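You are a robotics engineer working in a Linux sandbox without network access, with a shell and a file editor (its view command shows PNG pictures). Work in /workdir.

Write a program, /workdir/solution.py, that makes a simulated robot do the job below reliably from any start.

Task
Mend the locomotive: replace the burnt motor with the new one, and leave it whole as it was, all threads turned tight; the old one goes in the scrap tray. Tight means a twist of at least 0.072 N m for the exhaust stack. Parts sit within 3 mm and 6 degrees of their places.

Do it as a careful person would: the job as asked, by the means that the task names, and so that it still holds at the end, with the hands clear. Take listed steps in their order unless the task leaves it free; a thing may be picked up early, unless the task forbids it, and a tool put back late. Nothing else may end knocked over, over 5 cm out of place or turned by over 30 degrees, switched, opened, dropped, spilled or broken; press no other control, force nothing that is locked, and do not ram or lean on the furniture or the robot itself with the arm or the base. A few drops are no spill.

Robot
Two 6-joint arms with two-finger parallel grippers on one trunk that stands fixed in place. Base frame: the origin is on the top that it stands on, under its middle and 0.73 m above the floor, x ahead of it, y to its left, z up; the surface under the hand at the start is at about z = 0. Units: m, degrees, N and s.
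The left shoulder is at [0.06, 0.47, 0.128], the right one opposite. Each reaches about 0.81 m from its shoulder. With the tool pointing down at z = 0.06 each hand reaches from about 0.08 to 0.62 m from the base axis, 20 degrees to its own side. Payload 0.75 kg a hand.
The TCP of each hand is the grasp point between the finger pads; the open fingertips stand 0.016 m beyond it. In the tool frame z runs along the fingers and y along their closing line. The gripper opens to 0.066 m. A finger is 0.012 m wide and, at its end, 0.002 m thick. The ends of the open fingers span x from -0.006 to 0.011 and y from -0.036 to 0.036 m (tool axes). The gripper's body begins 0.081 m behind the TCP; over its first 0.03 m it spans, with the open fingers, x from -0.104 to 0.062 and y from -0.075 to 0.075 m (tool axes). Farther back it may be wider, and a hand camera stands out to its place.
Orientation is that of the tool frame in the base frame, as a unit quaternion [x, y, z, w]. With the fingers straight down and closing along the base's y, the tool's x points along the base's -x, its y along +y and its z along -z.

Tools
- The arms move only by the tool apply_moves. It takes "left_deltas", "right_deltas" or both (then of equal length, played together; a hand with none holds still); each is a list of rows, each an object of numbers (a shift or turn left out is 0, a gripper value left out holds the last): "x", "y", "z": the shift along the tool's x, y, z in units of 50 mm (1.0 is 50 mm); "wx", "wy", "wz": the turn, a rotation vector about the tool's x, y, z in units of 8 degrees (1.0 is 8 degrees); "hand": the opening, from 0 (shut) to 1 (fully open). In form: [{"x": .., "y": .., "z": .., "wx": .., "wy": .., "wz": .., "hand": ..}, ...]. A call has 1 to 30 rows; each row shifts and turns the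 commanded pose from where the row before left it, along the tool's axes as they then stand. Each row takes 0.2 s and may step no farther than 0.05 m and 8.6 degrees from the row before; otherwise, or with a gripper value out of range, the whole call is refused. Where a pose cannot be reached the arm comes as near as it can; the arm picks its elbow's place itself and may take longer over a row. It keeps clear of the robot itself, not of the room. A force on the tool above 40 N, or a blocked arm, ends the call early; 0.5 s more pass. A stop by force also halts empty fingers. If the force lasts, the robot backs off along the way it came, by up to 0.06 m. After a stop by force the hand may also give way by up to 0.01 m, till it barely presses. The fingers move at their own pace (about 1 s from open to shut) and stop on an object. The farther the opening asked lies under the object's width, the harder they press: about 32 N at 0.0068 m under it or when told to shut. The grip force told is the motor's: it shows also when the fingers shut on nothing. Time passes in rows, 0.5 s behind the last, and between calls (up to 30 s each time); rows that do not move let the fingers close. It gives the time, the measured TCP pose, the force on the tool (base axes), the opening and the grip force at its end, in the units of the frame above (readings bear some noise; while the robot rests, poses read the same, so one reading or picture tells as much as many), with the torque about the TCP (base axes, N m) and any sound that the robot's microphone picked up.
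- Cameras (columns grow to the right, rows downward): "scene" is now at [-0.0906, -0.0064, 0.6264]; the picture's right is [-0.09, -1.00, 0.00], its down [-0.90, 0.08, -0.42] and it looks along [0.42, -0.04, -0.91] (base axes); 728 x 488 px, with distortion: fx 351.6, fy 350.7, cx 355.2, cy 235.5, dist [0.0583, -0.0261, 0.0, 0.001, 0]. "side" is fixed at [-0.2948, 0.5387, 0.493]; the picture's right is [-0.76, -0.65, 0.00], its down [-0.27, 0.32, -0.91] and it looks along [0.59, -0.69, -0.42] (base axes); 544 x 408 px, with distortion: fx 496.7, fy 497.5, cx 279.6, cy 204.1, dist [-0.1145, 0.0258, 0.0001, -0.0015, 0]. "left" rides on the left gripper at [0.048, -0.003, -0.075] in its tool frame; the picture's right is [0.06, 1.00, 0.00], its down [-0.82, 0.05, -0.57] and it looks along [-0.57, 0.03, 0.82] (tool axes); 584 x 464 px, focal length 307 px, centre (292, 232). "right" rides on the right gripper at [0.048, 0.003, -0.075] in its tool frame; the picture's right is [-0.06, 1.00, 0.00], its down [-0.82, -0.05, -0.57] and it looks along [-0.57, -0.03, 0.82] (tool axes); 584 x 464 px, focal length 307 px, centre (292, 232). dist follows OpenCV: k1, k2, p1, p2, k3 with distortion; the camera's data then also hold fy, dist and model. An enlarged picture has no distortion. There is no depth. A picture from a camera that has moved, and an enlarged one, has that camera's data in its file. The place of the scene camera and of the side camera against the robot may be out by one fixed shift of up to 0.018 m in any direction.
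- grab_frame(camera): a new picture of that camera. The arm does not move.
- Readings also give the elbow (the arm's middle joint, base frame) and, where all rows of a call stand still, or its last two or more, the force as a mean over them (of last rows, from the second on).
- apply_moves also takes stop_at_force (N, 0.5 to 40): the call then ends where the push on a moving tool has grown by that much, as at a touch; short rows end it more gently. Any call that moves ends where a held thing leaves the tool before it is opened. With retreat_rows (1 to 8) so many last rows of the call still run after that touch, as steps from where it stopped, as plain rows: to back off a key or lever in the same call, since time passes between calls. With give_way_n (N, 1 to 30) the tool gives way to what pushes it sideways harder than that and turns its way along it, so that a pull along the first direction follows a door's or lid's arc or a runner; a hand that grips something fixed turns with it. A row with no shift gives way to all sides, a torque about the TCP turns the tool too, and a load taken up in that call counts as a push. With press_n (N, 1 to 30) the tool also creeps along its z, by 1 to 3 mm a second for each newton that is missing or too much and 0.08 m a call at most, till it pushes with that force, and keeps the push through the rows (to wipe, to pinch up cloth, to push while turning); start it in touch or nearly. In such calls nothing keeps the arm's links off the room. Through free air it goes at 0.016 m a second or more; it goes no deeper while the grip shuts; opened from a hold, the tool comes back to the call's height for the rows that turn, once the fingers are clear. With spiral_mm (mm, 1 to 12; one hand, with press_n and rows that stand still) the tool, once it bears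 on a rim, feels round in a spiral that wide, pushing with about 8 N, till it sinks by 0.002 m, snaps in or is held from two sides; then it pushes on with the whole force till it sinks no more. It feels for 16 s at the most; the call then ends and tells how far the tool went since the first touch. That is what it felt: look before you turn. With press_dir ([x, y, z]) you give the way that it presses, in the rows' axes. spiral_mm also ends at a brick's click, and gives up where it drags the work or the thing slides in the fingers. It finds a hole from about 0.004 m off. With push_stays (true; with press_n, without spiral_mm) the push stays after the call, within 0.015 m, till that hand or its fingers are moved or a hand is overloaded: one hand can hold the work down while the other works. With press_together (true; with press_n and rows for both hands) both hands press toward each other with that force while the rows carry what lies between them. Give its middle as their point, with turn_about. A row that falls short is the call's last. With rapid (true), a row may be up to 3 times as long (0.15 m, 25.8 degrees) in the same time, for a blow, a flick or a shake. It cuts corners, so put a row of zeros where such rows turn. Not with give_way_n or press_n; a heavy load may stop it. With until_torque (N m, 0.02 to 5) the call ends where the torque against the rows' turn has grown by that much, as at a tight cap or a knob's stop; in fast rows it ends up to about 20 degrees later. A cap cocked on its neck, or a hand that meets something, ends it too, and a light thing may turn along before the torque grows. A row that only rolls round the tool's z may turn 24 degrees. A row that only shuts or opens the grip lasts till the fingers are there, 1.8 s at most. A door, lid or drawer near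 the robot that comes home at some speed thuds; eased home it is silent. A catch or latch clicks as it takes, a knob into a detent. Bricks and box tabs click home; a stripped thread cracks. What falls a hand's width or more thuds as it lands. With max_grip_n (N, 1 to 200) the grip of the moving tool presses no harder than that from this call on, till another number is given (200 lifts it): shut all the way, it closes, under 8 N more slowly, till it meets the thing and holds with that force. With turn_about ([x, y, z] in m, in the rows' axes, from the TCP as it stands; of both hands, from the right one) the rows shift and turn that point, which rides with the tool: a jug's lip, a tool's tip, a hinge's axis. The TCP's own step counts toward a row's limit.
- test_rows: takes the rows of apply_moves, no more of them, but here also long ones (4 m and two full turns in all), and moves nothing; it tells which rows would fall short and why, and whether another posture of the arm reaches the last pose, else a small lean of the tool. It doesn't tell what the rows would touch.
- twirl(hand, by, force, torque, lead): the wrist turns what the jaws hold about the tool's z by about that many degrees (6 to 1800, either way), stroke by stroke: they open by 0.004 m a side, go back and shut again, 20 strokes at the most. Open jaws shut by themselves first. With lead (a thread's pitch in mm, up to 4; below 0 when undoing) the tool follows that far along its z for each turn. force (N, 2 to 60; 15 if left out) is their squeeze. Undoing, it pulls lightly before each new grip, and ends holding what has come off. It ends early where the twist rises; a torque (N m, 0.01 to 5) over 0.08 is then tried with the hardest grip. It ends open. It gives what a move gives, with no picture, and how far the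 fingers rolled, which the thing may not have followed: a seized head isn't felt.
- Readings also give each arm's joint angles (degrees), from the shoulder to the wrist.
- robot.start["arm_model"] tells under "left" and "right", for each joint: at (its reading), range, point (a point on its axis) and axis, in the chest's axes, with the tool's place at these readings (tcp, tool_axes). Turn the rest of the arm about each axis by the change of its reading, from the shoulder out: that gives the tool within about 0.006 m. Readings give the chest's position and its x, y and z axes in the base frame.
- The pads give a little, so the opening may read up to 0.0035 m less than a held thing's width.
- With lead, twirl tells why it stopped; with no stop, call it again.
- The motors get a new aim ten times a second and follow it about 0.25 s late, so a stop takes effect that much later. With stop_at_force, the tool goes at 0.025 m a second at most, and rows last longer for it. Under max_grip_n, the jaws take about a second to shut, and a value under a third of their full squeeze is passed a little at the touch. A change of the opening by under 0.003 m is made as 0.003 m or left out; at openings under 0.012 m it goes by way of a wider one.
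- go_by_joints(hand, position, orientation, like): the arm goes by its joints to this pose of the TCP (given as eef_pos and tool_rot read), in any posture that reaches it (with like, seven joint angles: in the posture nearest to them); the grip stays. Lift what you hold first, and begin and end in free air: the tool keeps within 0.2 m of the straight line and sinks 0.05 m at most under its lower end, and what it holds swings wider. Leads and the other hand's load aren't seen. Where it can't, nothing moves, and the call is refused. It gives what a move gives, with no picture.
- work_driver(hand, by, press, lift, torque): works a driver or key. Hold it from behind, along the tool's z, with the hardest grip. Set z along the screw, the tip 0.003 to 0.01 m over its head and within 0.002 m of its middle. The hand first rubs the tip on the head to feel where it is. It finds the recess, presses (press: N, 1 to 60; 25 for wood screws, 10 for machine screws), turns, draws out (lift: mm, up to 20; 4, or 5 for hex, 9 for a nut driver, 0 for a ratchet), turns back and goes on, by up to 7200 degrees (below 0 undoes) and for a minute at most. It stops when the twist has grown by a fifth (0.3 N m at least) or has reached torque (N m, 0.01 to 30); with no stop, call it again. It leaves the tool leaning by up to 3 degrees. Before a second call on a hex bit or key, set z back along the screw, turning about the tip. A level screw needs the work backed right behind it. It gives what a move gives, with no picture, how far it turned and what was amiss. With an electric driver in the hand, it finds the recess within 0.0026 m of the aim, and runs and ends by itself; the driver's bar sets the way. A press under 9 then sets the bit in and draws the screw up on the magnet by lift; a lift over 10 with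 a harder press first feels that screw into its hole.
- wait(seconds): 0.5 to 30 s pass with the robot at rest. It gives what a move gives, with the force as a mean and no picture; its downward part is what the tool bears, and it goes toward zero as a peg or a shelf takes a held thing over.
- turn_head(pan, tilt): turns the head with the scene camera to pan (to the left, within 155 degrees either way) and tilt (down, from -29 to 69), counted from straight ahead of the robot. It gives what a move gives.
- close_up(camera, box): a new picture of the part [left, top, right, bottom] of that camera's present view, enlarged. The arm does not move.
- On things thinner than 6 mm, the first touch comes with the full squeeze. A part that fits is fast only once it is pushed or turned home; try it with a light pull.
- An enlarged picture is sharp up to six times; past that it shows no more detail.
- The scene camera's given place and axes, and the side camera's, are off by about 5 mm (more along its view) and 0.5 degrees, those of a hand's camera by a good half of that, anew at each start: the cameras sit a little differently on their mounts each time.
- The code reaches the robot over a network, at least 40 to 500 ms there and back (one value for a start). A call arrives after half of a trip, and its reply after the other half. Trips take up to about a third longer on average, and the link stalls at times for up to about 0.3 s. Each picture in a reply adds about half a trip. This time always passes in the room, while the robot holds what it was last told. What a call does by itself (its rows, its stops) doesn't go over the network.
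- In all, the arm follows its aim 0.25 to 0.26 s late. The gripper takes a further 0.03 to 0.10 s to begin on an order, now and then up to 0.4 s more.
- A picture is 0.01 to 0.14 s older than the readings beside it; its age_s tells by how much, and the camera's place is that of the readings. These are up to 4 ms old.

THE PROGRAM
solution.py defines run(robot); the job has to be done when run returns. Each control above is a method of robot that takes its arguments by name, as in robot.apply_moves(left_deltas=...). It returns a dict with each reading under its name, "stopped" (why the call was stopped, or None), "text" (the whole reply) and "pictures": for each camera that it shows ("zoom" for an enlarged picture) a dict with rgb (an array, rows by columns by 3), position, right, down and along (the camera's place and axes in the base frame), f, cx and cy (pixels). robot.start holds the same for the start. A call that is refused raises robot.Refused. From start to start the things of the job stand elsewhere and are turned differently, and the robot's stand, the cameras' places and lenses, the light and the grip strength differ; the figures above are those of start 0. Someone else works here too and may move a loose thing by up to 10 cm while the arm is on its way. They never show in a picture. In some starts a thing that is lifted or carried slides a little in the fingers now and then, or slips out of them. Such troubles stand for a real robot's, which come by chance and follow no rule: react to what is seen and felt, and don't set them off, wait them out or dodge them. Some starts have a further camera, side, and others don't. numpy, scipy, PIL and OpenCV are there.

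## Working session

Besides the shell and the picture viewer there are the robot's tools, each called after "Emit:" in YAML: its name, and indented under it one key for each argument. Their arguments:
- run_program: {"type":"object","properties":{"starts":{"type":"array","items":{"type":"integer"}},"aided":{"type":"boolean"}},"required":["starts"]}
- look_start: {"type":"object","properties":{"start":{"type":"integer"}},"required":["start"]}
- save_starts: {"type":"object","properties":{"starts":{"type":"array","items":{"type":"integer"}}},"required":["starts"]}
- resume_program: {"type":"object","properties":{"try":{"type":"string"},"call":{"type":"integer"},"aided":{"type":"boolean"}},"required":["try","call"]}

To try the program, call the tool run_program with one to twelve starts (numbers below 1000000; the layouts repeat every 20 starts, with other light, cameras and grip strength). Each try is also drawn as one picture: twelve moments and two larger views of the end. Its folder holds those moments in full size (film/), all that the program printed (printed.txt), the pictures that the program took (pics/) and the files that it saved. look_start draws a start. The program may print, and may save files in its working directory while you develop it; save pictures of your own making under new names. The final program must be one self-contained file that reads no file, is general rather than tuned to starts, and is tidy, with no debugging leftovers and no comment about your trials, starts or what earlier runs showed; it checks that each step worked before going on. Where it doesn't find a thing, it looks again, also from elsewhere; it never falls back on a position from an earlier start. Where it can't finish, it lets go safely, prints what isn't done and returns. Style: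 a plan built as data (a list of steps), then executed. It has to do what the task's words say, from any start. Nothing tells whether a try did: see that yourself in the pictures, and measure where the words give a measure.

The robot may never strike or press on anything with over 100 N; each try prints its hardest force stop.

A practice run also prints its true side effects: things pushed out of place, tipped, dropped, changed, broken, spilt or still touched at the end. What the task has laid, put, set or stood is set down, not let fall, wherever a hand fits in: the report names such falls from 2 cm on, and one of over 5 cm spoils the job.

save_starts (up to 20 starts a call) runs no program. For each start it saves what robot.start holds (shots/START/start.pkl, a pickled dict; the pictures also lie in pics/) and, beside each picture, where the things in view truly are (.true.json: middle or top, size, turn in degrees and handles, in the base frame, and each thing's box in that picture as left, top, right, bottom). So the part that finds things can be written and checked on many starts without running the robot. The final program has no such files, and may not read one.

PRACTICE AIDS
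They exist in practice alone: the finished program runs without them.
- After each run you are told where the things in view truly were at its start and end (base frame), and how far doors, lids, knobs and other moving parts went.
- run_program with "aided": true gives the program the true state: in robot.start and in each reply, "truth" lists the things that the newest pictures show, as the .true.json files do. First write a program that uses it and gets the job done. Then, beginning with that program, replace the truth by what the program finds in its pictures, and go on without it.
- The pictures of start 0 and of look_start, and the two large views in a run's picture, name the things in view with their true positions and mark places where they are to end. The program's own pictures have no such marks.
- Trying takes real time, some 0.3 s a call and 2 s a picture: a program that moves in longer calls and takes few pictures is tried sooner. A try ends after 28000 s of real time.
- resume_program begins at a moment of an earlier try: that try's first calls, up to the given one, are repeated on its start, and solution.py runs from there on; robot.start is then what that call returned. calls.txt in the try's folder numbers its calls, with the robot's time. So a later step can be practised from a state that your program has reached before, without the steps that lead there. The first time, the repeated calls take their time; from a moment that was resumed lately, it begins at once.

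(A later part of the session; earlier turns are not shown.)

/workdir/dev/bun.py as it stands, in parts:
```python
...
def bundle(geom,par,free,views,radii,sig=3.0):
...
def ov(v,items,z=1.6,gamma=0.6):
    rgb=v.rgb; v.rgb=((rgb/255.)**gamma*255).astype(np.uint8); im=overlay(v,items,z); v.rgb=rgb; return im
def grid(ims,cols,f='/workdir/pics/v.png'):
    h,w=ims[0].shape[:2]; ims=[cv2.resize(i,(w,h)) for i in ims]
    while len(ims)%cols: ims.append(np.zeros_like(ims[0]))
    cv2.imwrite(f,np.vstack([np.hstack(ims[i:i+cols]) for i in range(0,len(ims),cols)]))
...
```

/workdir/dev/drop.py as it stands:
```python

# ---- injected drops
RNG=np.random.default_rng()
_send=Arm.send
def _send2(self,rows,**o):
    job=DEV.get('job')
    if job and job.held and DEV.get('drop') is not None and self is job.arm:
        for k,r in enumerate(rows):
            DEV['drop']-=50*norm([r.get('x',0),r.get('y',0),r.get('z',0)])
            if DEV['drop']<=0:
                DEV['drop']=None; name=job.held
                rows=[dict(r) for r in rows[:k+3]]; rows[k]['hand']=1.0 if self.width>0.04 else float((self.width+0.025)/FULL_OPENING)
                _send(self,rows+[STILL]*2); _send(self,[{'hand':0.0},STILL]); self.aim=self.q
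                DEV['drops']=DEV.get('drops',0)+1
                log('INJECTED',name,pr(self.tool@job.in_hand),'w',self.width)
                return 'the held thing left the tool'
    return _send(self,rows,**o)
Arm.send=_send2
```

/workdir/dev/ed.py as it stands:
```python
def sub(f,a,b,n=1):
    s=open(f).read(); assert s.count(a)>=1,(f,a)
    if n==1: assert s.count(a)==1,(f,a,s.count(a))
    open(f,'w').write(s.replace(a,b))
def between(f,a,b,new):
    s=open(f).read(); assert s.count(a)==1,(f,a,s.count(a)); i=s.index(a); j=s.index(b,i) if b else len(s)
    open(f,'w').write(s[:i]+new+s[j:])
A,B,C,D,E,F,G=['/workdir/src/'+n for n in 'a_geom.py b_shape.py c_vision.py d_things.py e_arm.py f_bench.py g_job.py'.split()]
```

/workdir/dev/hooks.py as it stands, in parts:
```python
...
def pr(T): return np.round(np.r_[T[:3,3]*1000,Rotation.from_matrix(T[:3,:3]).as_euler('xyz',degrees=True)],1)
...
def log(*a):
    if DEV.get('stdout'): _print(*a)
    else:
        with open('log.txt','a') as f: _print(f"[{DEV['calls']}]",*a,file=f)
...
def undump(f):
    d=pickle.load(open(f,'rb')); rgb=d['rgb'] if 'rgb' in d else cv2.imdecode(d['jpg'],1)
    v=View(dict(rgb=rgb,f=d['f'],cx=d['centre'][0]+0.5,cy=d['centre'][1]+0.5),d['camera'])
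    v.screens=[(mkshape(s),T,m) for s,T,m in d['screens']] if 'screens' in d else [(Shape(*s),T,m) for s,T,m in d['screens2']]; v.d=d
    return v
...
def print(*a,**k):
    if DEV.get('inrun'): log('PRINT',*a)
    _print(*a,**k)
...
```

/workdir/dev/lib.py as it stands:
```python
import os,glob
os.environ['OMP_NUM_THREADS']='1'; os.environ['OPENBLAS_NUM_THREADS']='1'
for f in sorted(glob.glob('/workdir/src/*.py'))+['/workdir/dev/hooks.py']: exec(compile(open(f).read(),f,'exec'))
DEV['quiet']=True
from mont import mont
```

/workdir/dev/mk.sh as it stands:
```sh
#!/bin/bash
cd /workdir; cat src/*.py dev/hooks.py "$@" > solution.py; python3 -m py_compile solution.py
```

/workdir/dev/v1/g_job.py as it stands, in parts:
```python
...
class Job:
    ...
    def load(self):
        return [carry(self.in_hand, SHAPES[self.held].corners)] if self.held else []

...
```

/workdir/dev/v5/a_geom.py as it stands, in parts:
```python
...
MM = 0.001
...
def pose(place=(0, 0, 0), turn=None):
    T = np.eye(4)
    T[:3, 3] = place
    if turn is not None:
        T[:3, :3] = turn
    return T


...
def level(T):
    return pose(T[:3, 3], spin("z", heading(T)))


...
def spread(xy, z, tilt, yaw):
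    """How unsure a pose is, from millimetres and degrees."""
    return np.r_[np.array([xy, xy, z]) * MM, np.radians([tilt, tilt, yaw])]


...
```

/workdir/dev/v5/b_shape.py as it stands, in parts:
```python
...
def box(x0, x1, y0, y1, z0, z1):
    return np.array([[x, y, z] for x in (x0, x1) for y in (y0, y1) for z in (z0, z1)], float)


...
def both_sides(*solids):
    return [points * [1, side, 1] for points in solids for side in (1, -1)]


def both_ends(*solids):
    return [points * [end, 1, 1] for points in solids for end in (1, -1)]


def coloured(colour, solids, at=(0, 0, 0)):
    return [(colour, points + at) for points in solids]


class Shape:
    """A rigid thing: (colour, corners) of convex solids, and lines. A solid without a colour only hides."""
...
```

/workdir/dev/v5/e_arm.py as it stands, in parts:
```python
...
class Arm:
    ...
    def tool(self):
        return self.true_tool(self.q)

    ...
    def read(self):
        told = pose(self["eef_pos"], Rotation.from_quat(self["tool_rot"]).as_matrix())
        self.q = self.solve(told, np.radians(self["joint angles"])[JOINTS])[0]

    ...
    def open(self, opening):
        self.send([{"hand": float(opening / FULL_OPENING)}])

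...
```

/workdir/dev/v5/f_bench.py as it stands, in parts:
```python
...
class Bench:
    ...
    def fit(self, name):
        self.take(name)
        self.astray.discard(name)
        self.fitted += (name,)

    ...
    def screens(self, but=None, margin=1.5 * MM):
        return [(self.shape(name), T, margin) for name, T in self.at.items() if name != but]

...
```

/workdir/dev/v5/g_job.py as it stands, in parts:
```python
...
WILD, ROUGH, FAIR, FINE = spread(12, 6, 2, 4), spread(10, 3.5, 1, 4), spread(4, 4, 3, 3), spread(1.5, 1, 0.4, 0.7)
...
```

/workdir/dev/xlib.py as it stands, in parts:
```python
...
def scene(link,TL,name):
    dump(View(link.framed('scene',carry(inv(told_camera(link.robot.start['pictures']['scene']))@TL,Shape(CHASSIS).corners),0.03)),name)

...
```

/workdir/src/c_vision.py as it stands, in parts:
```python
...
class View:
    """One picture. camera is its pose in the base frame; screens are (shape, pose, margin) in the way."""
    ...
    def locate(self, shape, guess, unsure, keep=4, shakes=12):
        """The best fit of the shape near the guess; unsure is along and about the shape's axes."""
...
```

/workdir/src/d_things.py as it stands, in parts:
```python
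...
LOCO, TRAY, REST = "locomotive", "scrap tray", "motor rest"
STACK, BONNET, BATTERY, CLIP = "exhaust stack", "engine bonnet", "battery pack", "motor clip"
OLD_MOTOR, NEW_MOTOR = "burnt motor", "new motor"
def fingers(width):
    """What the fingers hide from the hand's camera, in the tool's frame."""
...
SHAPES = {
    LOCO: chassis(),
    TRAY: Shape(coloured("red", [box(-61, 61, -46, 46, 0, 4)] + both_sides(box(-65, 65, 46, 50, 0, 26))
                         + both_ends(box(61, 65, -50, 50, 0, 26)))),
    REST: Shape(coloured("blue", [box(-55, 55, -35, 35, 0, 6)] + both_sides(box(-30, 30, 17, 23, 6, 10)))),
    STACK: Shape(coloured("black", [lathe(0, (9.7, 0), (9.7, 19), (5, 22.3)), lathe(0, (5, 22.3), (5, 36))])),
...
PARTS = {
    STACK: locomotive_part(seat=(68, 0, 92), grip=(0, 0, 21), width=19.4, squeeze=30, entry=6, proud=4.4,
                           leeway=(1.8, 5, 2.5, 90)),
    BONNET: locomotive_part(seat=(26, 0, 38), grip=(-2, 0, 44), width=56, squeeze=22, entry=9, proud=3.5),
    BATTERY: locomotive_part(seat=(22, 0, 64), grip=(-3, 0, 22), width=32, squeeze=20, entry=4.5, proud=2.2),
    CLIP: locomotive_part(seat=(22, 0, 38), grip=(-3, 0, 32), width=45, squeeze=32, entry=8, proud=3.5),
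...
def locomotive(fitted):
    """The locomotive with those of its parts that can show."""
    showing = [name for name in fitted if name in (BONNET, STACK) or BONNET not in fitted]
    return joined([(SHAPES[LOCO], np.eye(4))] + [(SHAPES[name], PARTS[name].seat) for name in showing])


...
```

View /workdir/pics/v.png

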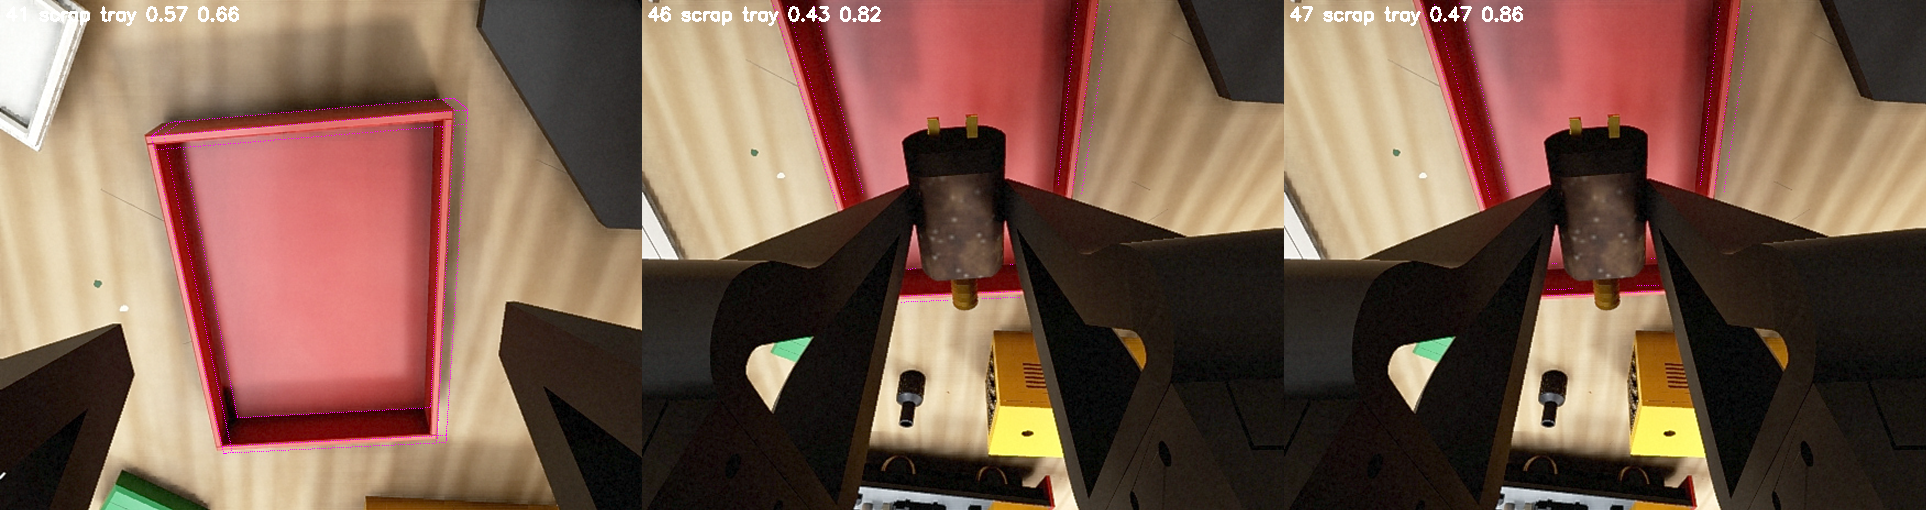

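```bash
cd /workdir/dev; grep -o '"name": "[^"]*\(tray\|rest\)"[^}]*' ../shots/0/pics/000_scene.true.json | cut -c1-250; python3 - <<'E'
import json,glob
for t in json.load(open(glob.glob('/workdir/shots/0/pics/*scene.true.json')[0])):
    print(t) if isinstance(t,dict) and ('tray' in t['name'] or 'rest' in t['name']) else None
E
cat > t55.py <<'E'
from bun import *
import re
views=[]
for f in sorted(glob.glob('/workdir/runs/03[68]*/log.txt')):
    ns=[m for m in re.findall(r'(L\d+) l tray s=\S+ c=\S+ v=(\S+)',open(f).read()) if float(m[1])>5]
    for n,_ in ns[:1]:
        v=undump(f[:-7]+n+'.pkl'); T=v.d['fit'][0]; views.append(dict(v=v,T=level(T),prior=(0.004,0.02)))
def geom(p):
    return (coloured("red",[box(-p['a'],p['a'],-p['b'],p['b'],0,p['f'])]+both_sides(box(-65,65,p['b'],p['B'],0,p['h']))+both_ends(box(p['a'],65,-p['B'],p['B'],0,p['h']))),[])
par=bundle(geom,dict(a=61,b=44,B=48,f=4,h=26),['a','b','B','f','h'],views,[10,8,8,6,6,4,4,3,2,2],sig=1.5)
print([round(o['T'][2,3]*1000,1) for o in views])
grid([ov(o['v'],[(o['m'],o['T'])],1.1,0.8) for o in views[:6]],3)
E
python3 t55.py
```

```text
"name": "scrap tray", "top": [0.258, -0.271, 0.004], "size": [0.122, 0.092], "yaw": -107.0
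"name": "motor rest", "centre": [0.206, 0.22, 0.005], "size": [0.11, 0.07, 0.01], "yaw": -90.0, "tilt": 0, "foot_top_z": [0.0, 0.01], "box": [187, 220, 251, 260]
"name": "scrap tray", "centre": [0.258, -0.271, 0.013], "size": [0.13, 0.1, 0.026], "yaw": -107.0, "tilt": 0, "foot_top_z": [0.0, 0.026], "box": [435, 163, 510, 225]
a=63.00(0.02), b=46.24(0.03), B=48.79(0.03), f=5.94(0.27), h=28.97(0.29)
[(0.81, 0.38), (0.68, 0.36), (0.78, 0.33), (0.69, 0.49), (0.87, 0.35), (0.64, 0.45), (0.69, 0.4), (0.83, 0.36), (0.86, 0.36), (0.76, 0.32), (0.66, 0.43), (0.81, 0.34), (0.75, 0.47), (0.78, 0.32), (0.81, 0.33), (0.67, 0.42)]
[np.float64(-5.0), np.float64(-8.0), np.float64(-4.9), np.float64(-4.8), np.float64(-3.9), np.float64(-13.2), np.float64(-10.5), np.float64(-3.9), np.float64(-4.8), np.float64(-4.0), np.float64(-10.1), np.float64(-4.1), np.float64(-5.7), np.float64(-3.9), np.float64(-4.8), np.float64(-12.0)]
```

View /workdir/pics/v.png

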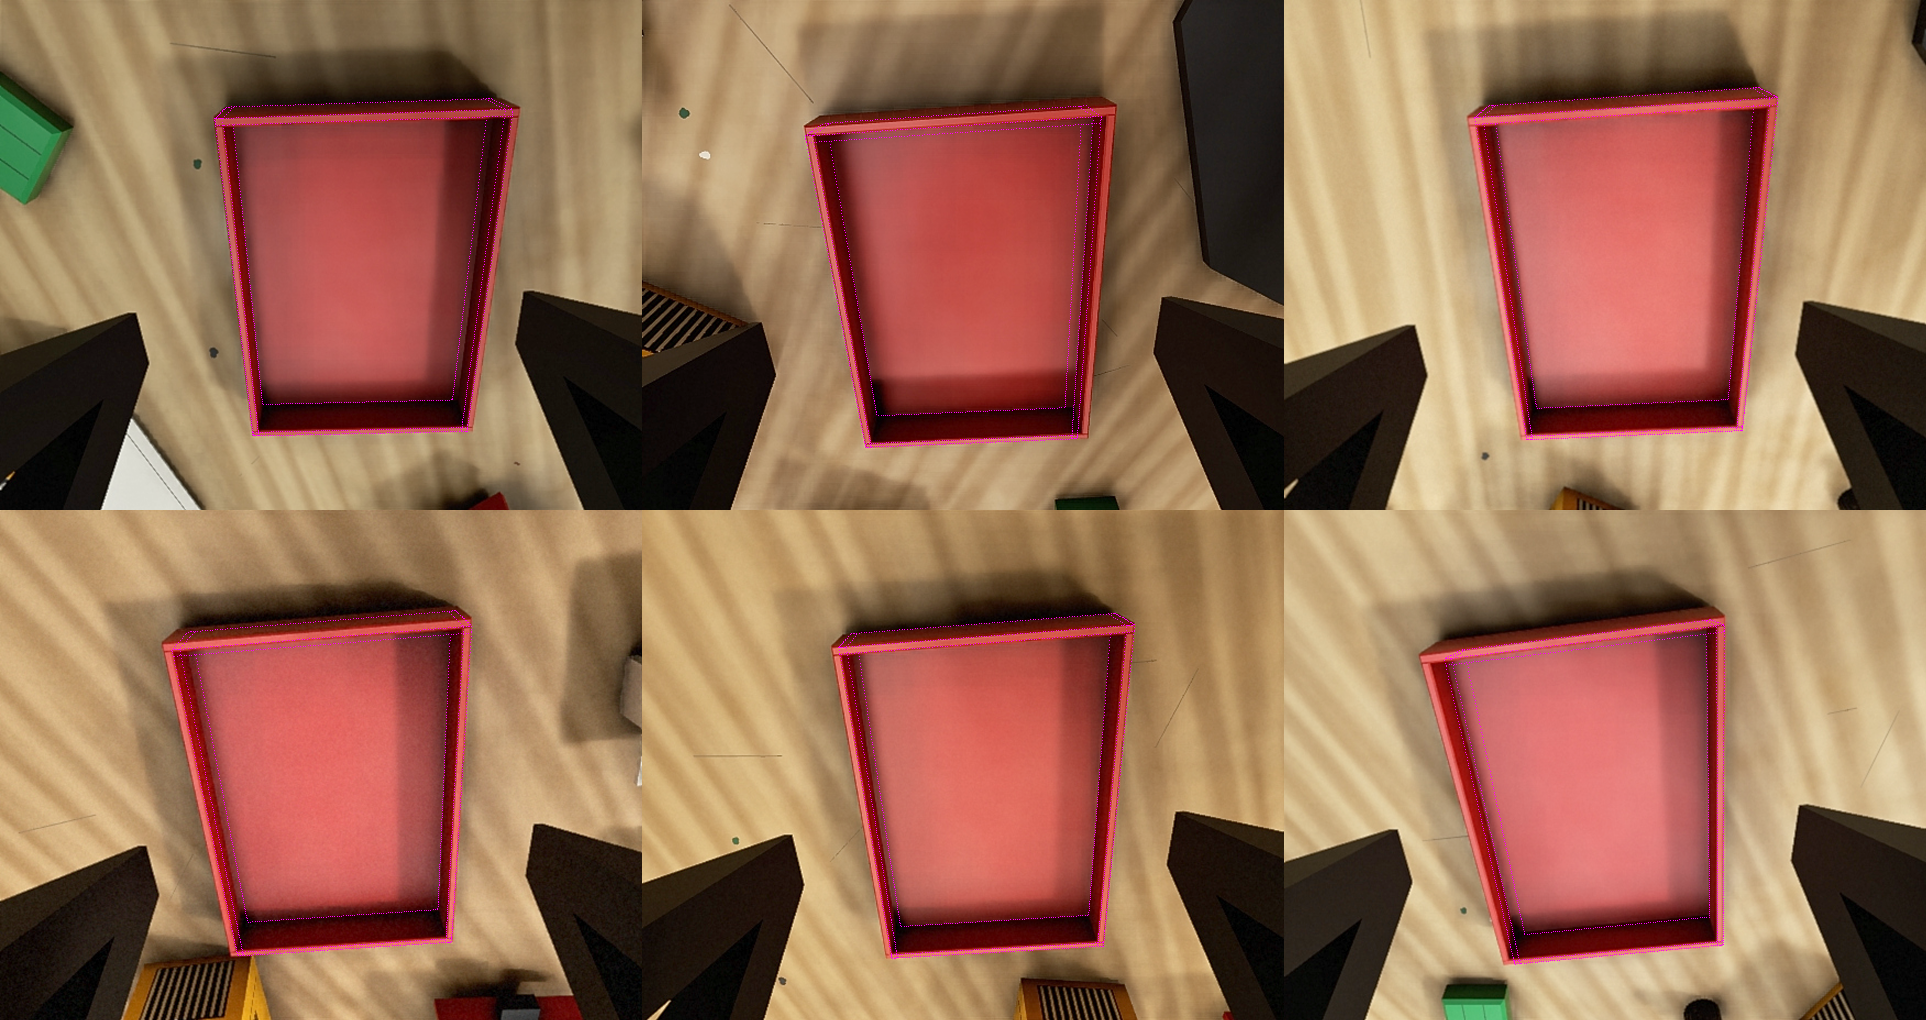

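```bash
cd /workdir/dev; cat > t55.py <<'E'
from bun import *
import re
views=[]
for f in sorted(glob.glob('/workdir/runs/03[68]*/log.txt')):
    ns=[m for m in re.findall(r'(L\d+) l tray s=\S+ c=\S+ v=(\S+)',open(f).read()) if float(m[1])>5]
    for n,_ in ns[:1]:
        v=undump(f[:-7]+n+'.pkl'); T=v.d['fit'][0]; views.append(dict(v=v,T=level(T),prior=(0.004,0.02)))
def geom(p):
    return (coloured("red",[box(-p['a'],p['a'],-p['b'],p['b'],0,p['f'])]+both_sides(box(-p['A'],p['A'],p['b'],p['B'],0,p['h']))+both_ends(box(p['a'],p['A'],-p['B'],p['B'],0,p['h']))),[])
par=dict(A=64.5,a=62,b=46,B=48.5,f=4,h=26)
for k in range(3):
    m=Shape(*geom(par)); sc=[]
    for o in views:
        T=level(o['T']); T[2,3]=0; fit=o['v'].locate(m,T,ROUGH); o['T']=fit.pose; sc.append(round(fit.score,2))
    print(*sc); print(*[round(o['T'][2,3]*1000,1) for o in views])
    par=bundle(geom,par,['a','b','B','f'],views,[3,3,2,2],sig=1.5)
    print(*[round(o['T'][2,3]*1000,1) for o in views])
o=views[4]; im=ov(o['v'],[(o['m'],o['T'])],3,0.8); im0=ov(o['v'],[],3,0.8)
cv2.imwrite('/workdir/pics/v.png',np.vstack([np.hstack([i[250:550,480:900],i[250:550,1050:1400],i[1000:1300,600:1350]]) for i in (im,im0)]))
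E
python3 t55.py
```

```text
0.76 0.83 0.79 0.87 0.82 0.83 0.78 0.79 0.81 0.72 0.9 0.83 0.76 0.81 0.83 0.81
-0.4 1.4 -0.2 5.5 0.8 4.9 1.2 1.2 0.2 5.4 5.3 1.2 -1.0 1.4 4.4 -0.1
a=62.05(0.02), b=45.84(0.02), B=48.24(0.02), f=4.20(0.05)
[(0.77, 0.35), (0.83, 0.37), (0.82, 0.38), (0.87, 0.38), (0.8, 0.36), (0.8, 0.34), (0.82, 0.37), (0.83, 0.41), (0.79, 0.32), (0.7, 0.37), (0.87, 0.38), (0.83, 0.36), (0.76, 0.4), (0.81, 0.35), (0.83, 0.42), (0.8, 0.35)]
0.4 2.1 0.5 6.1 1.6 5.5 1.7 1.8 0.9 5.7 6.0 1.9 -0.7 2.1 5.1 0.8
0.78 0.84 0.81 0.83 0.81 0.84 0.83 0.84 0.85 0.76 0.86 0.82 0.77 0.82 0.82 0.82
0.0 2.0 0.4 6.1 1.6 0.8 1.7 1.5 0.3 1.2 5.9 1.7 -0.7 2.0 0.3 0.7
a=62.06(0.02), b=45.78(0.02), B=48.08(0.02), f=4.13(0.05)
[(0.79, 0.31), (0.84, 0.39), (0.82, 0.35), (0.82, 0.36), (0.81, 0.37), (0.84, 0.29), (0.84, 0.37), (0.82, 0.4), (0.85, 0.33), (0.76, 0.34), (0.85, 0.39), (0.82, 0.38), (0.75, 0.39), (0.82, 0.38), (0.79, 0.3), (0.81, 0.37)]
0.5 2.3 0.6 6.4 1.7 1.3 1.9 1.9 0.8 1.8 6.2 2.0 -0.7 2.2 0.7 1.1
0.78 0.85 0.83 0.83 0.83 0.84 0.83 0.84 0.85 0.78 0.85 0.84 0.76 0.83 0.8 0.84
0.5 2.2 0.6 1.6 1.4 1.3 1.9 1.8 0.8 1.9 6.2 2.1 -0.6 1.9 0.7 0.9
a=62.07(0.02), b=45.80(0.02), B=48.03(0.02), f=4.12(0.05)
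[(0.78, 0.3), (0.84, 0.39), (0.81, 0.33), (0.81, 0.4), (0.82, 0.36), (0.84, 0.29), (0.84, 0.37), (0.84, 0.39), (0.84, 0.33), (0.78, 0.31), (0.86, 0.39), (0.84, 0.36), (0.75, 0.4), (0.82, 0.41), (0.79, 0.3), (0.81, 0.4)]
0.6 2.3 0.6 1.7 1.8 1.4 2.0 1.8 0.9 2.4 6.3 2.2 -0.7 1.9 0.8 1.1
```

View /workdir/pics/v.png

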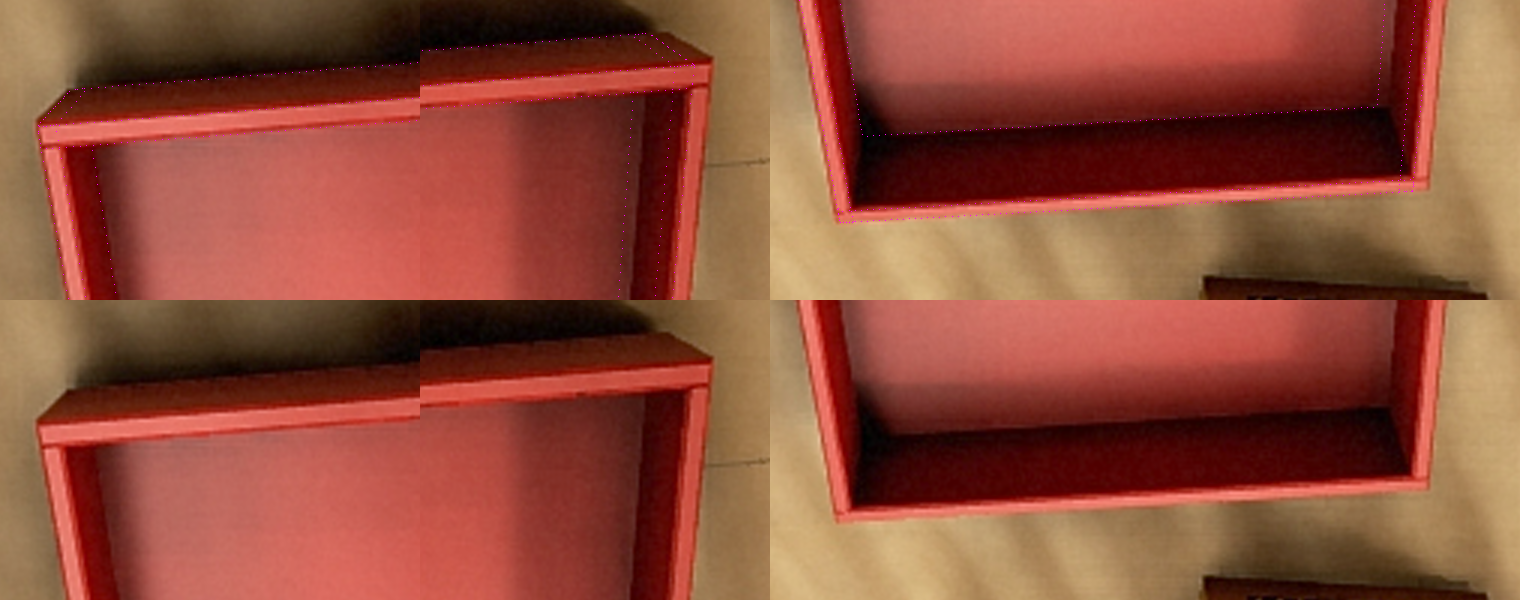

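```bash
cd /workdir/dev; sed -i 's/^par=dict.*/par=dict(A=64.4,a=61.7,b=46.8,B=49.4,f=4,h=26)/' t55.py; python3 t55.py
```

```text
0.92 0.91 0.9 0.91 0.9 0.94 0.82 0.89 0.95 0.82 0.95 0.85 0.92 0.92 0.92 0.93
1.1 1.8 1.2 2.0 2.3 1.4 1.6 2.1 1.6 1.9 2.0 1.7 3.3 2.0 1.1 1.3
a=61.96(0.02), b=46.76(0.02), B=49.24(0.02), f=4.05(0.05)
[(0.89, 0.39), (0.9, 0.35), (0.91, 0.4), (0.91, 0.35), (0.9, 0.4), (0.92, 0.33), (0.82, 0.33), (0.9, 0.36), (0.93, 0.37), (0.83, 0.34), (0.93, 0.36), (0.9, 0.31), (0.91, 0.39), (0.91, 0.32), (0.91, 0.37), (0.92, 0.39)]
1.0 2.1 1.3 2.3 2.4 1.6 1.8 2.3 1.7 2.2 2.0 2.0 3.3 2.3 1.2 1.3
0.89 0.91 0.91 0.92 0.91 0.92 0.83 0.91 0.92 0.86 0.93 0.9 0.92 0.91 0.91 0.91
0.9 2.0 1.2 2.2 2.2 1.6 1.6 2.3 1.7 1.9 2.0 2.0 3.2 2.2 1.2 1.1
a=61.97(0.02), b=46.74(0.02), B=49.14(0.02), f=4.04(0.05)
[(0.89, 0.37), (0.9, 0.34), (0.9, 0.37), (0.92, 0.36), (0.91, 0.41), (0.91, 0.33), (0.84, 0.41), (0.89, 0.37), (0.91, 0.38), (0.85, 0.35), (0.91, 0.35), (0.9, 0.33), (0.91, 0.41), (0.91, 0.33), (0.9, 0.36), (0.91, 0.37)]
1.0 2.3 1.3 2.3 2.3 1.7 1.8 2.4 1.6 2.3 2.1 2.1 3.2 2.4 1.3 1.3
0.9 0.91 0.91 0.92 0.92 0.92 0.85 0.9 0.92 0.85 0.91 0.9 0.91 0.92 0.9 0.91
0.9 2.2 1.2 2.3 2.0 1.7 1.7 2.3 1.3 1.7 2.1 2.0 3.5 2.4 1.2 1.2
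a=61.97(0.02), b=46.73(0.02), B=49.11(0.02), f=4.05(0.05)
[(0.89, 0.37), (0.9, 0.35), (0.9, 0.37), (0.92, 0.36), (0.88, 0.36), (0.91, 0.33), (0.84, 0.35), (0.9, 0.36), (0.91, 0.35), (0.85, 0.35), (0.9, 0.33), (0.91, 0.34), (0.92, 0.42), (0.91, 0.34), (0.9, 0.34), (0.89, 0.36)]
1.0 2.4 1.2 2.4 1.9 1.8 1.9 2.5 1.4 2.4 2.2 2.1 3.3 2.5 1.3 1.3
```

View /workdir/pics/v.png

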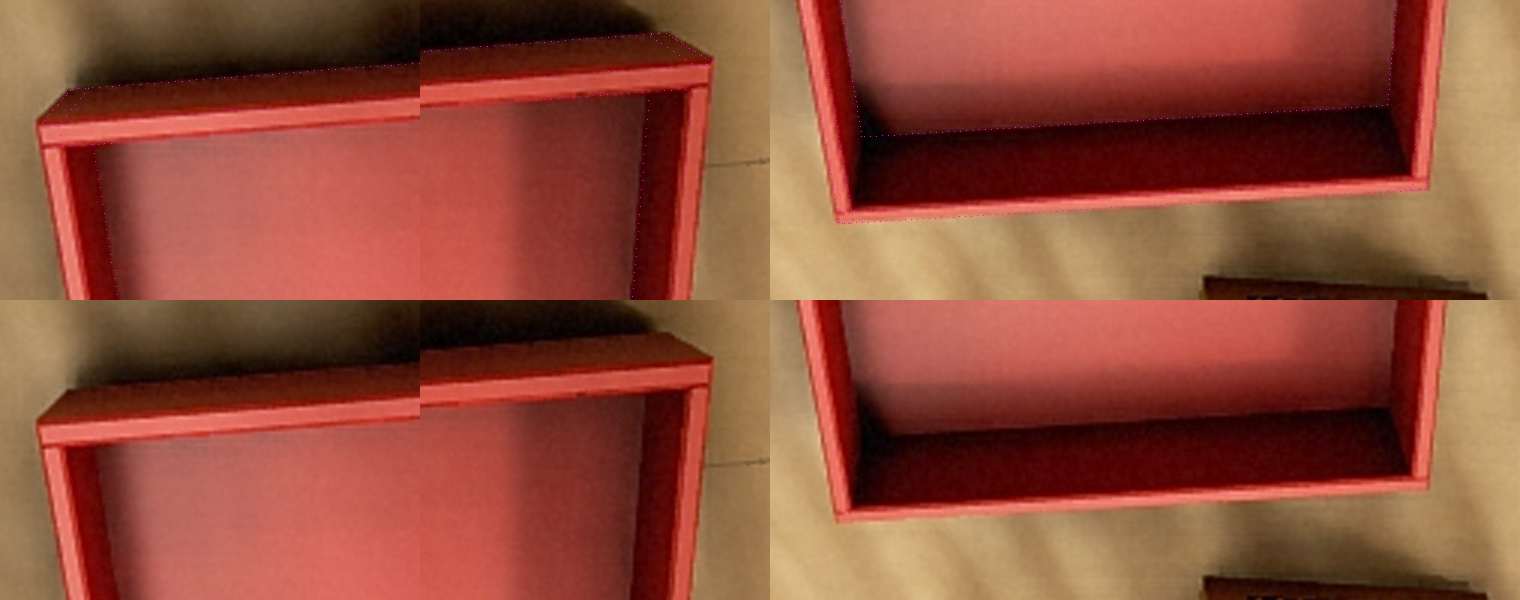

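```bash
cd /workdir/dev; python3 - <<'E'
from ed import *
sub(D,"""[box(-61, 61, -46, 46, 0, 4)] + both_sides(box(-65, 65, 46, 50, 0, 26))
                         + both_ends(box(61, 65, -50, 50, 0, 26)))),""","""[box(-62.5, 62.5, -47.2, 47.2, 0, 4)] + both_sides(box(-65, 65, 47.2, 49.7, 0, 26))
                         + both_ends(box(62.5, 65, -49.7, 49.7, 0, 26)))),""")
E
cat > t56.py <<'E'
from bun import *
import re,json
for f in sorted(glob.glob('/workdir/runs/03[68]*/log.txt'))[::2]:
    out=[]
    for n,k in re.findall(r'(L\d+) ([ls]) tray s=',open(f).read()):
        v=undump(f[:-7]+n+'.pkl'); T=v.d['fit'][0]; T=level(T); 
        if k=='l': T[2,3]=0
        fit=v.locate(SHAPES[TRAY],T,ROUGH); out.append(f"{k} {v.d['fit'][1]:.2f}>{fit.score:.2f} z{fit.pose[2,3]*1000:.1f}")
    print(*out,sep=' | ')
def pic(f):
    d=json.load(open(f[:-4]+'.json')); d['rgb']=cv2.imread(f)[:,:,::-1].copy(); return d
st=pickle.load(open('/workdir/runs/038_start102/S8.pkl','rb')); mount=st['arms'][0]['mount']
ims=[]
for n in (312,324,326,341,343,356,390,392,403):
    v=View(pic(glob.glob(f'/workdir/runs/037_start102/pics/{n}_*.png')[0])); tool=v.camera@inv(mount)
    v.screens=[(fingers(0.0441),tool,0.7*MM)]
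    c=v.locate(SHAPES[CLIP],tool@inv(PARTS[CLIP].grip.pose),spread(3,4,4,2))
    v.screens.append((SHAPES[CLIP],c.pose,1.5*MM)); L=locomotive((NEW_MOTOR,))
    l=v.locate(L,c.pose@pose([0,0,-0.007])@inv(PARTS[CLIP].seat),spread(3,5,3,3),6,30)
    print(n,f'{c.score:.2f} {l.score:.2f}','in hand',pr(inv(tool)@c.pose@PARTS[CLIP].grip.pose),'over seat',pr(inv(l.pose@PARTS[CLIP].seat)@c.pose))
E
python3 t56.py; cd ..; for n in rest locomot bonnet pack clip motor stack; do echo -n "$n: "; grep -h " l $n s=" runs/036*/log.txt runs/038*/log.txt | grep -o 's=[0-9.]*' | cut -c3- | sort -n | awk '{a[NR]=$1} END {print NR, a[1],a[2],a[3],a[4],a[int(NR*0.05)+1],a[int(NR*0.25)],a[int(NR/2)]}'; done
```

```text
s 0.65>0.83 z2.8 | l 0.62>0.88 z-1.0 | l 0.50>0.81 z-0.7 | l 0.51>0.81 z-0.7
s 0.81>0.90 z1.3 | l 0.67>0.91 z-0.7 | l 0.47>0.71 z-0.5 | l 0.50>0.72 z-0.5
s 0.66>0.88 z2.3 | l 0.64>0.90 z0.3 | l 0.55>0.87 z0.1 | l 0.57>0.87 z0.1
s 0.80>0.87 z0.5 | l 0.53>0.83 z-0.1 | l 0.50>0.87 z-0.6 | l 0.60>0.86 z-0.6
s 0.80>0.87 z2.0 | l 0.63>0.91 z-0.8 | l 0.52>0.86 z-0.5 | l 0.53>0.87 z-0.5
s 0.84>0.89 z1.6 | l 0.60>0.92 z0.1 | l 0.62>0.88 z0.2 | l 0.61>0.88 z0.2
s 0.70>0.76 z-0.2 | l 0.67>0.91 z1.2 | l 0.53>0.77 z1.0 | l 0.61>0.78 z1.0
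s 0.72>0.84 z2.3 | l 0.65>0.91 z-0.7 | l 0.49>0.79 z-0.3 | l 0.48>0.77 z-0.4
312 0.87 0.84 in hand [ 0.2 -0.1 -0.2 -0.  -0.1  0. ] over seat [ 2.3  2.6 11.9  0.3  0.2 -0.3]
324 0.87 0.79 in hand [ 0.2 -0.1 -0.2  0.1 -0.1  0. ] over seat [-1.4  0.3  5.9  0.2 -0.2  0.1]
326 0.87 0.80 in hand [ 0.2 -0.1 -0.2  0.1 -0.1  0. ] over seat [ 0.4 -0.2  4.2 -0.1 -0.2  0.1]
341 0.87 0.78 in hand [ 0.3 -0.1 -0.2  0.1 -0.1  0. ] over seat [-0.6  0.   5.2  0.1 -0.3 -0. ]
343 0.87 0.85 in hand [ 0.3 -0.1 -0.2  0.1 -0.2  0. ] over seat [-0.4 -0.6 10.1  0.2  0.4  0.1]
356 0.87 0.80 in hand [ 0.3 -0.1 -0.2  0.1 -0.2  0. ] over seat [ 0.5  1.1  5.8 -0.1 -0.1  0.1]
390 0.87 0.87 in hand [ 0.8 -0.1  0.9  0.2 -0.1 -0. ] over seat [ 1.3 -1.5 23.7 -0.1 -0.7  0. ]
392 0.89 0.84 in hand [ 0.8 -0.1  0.9  0.1 -0.1 -0. ] over seat [-0.4  0.7 11.2  0.3  0.3 -0. ]
403 0.88 0.79 in hand [ 0.8 -0.1  0.9  0.2 -0.2 -0. ] over seat [ 0.4  0.2  1.  -0.4 -0.5  0.1]
rest: 82 0.76 0.81 0.81 0.81 0.82 0.88 0.93
locomot: 583 0.00 0.32 0.66 0.68 0.74 0.82 0.87
bonnet: 232 0.35 0.72 0.85 0.86 0.87 0.89 0.91
pack: 233 0.03 0.80 0.81 0.84 0.90 0.94 0.97
clip: 255 0.43 0.46 0.55 0.56 0.63 0.80 0.84
motor: 334 0.63 0.63 0.66 0.67 0.79 0.86 0.90
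stack: 264 0.60 0.61 0.63 0.64 0.68 0.76 0.82
```

```bash
cd /workdir; dev/mk.sh dev/drop.py dev/inj.py; tail -8 solution.py
```

```text
    return _send(self,rows,**o)
Arm.send=_send2
_attempt=attempt
DEV['when']=sorted(RNG.choice([2,3,4,5,6,7,8,9,10,11],2,replace=False))
def attempt(job,title,*a):
    k=[e[0] for e in PLAN].index(title)
    if k in DEV['when']: DEV['drop']=RNG.uniform(12,300); log('WILL DROP after',round(DEV['drop']))
    return _attempt(job,title,*a)
```

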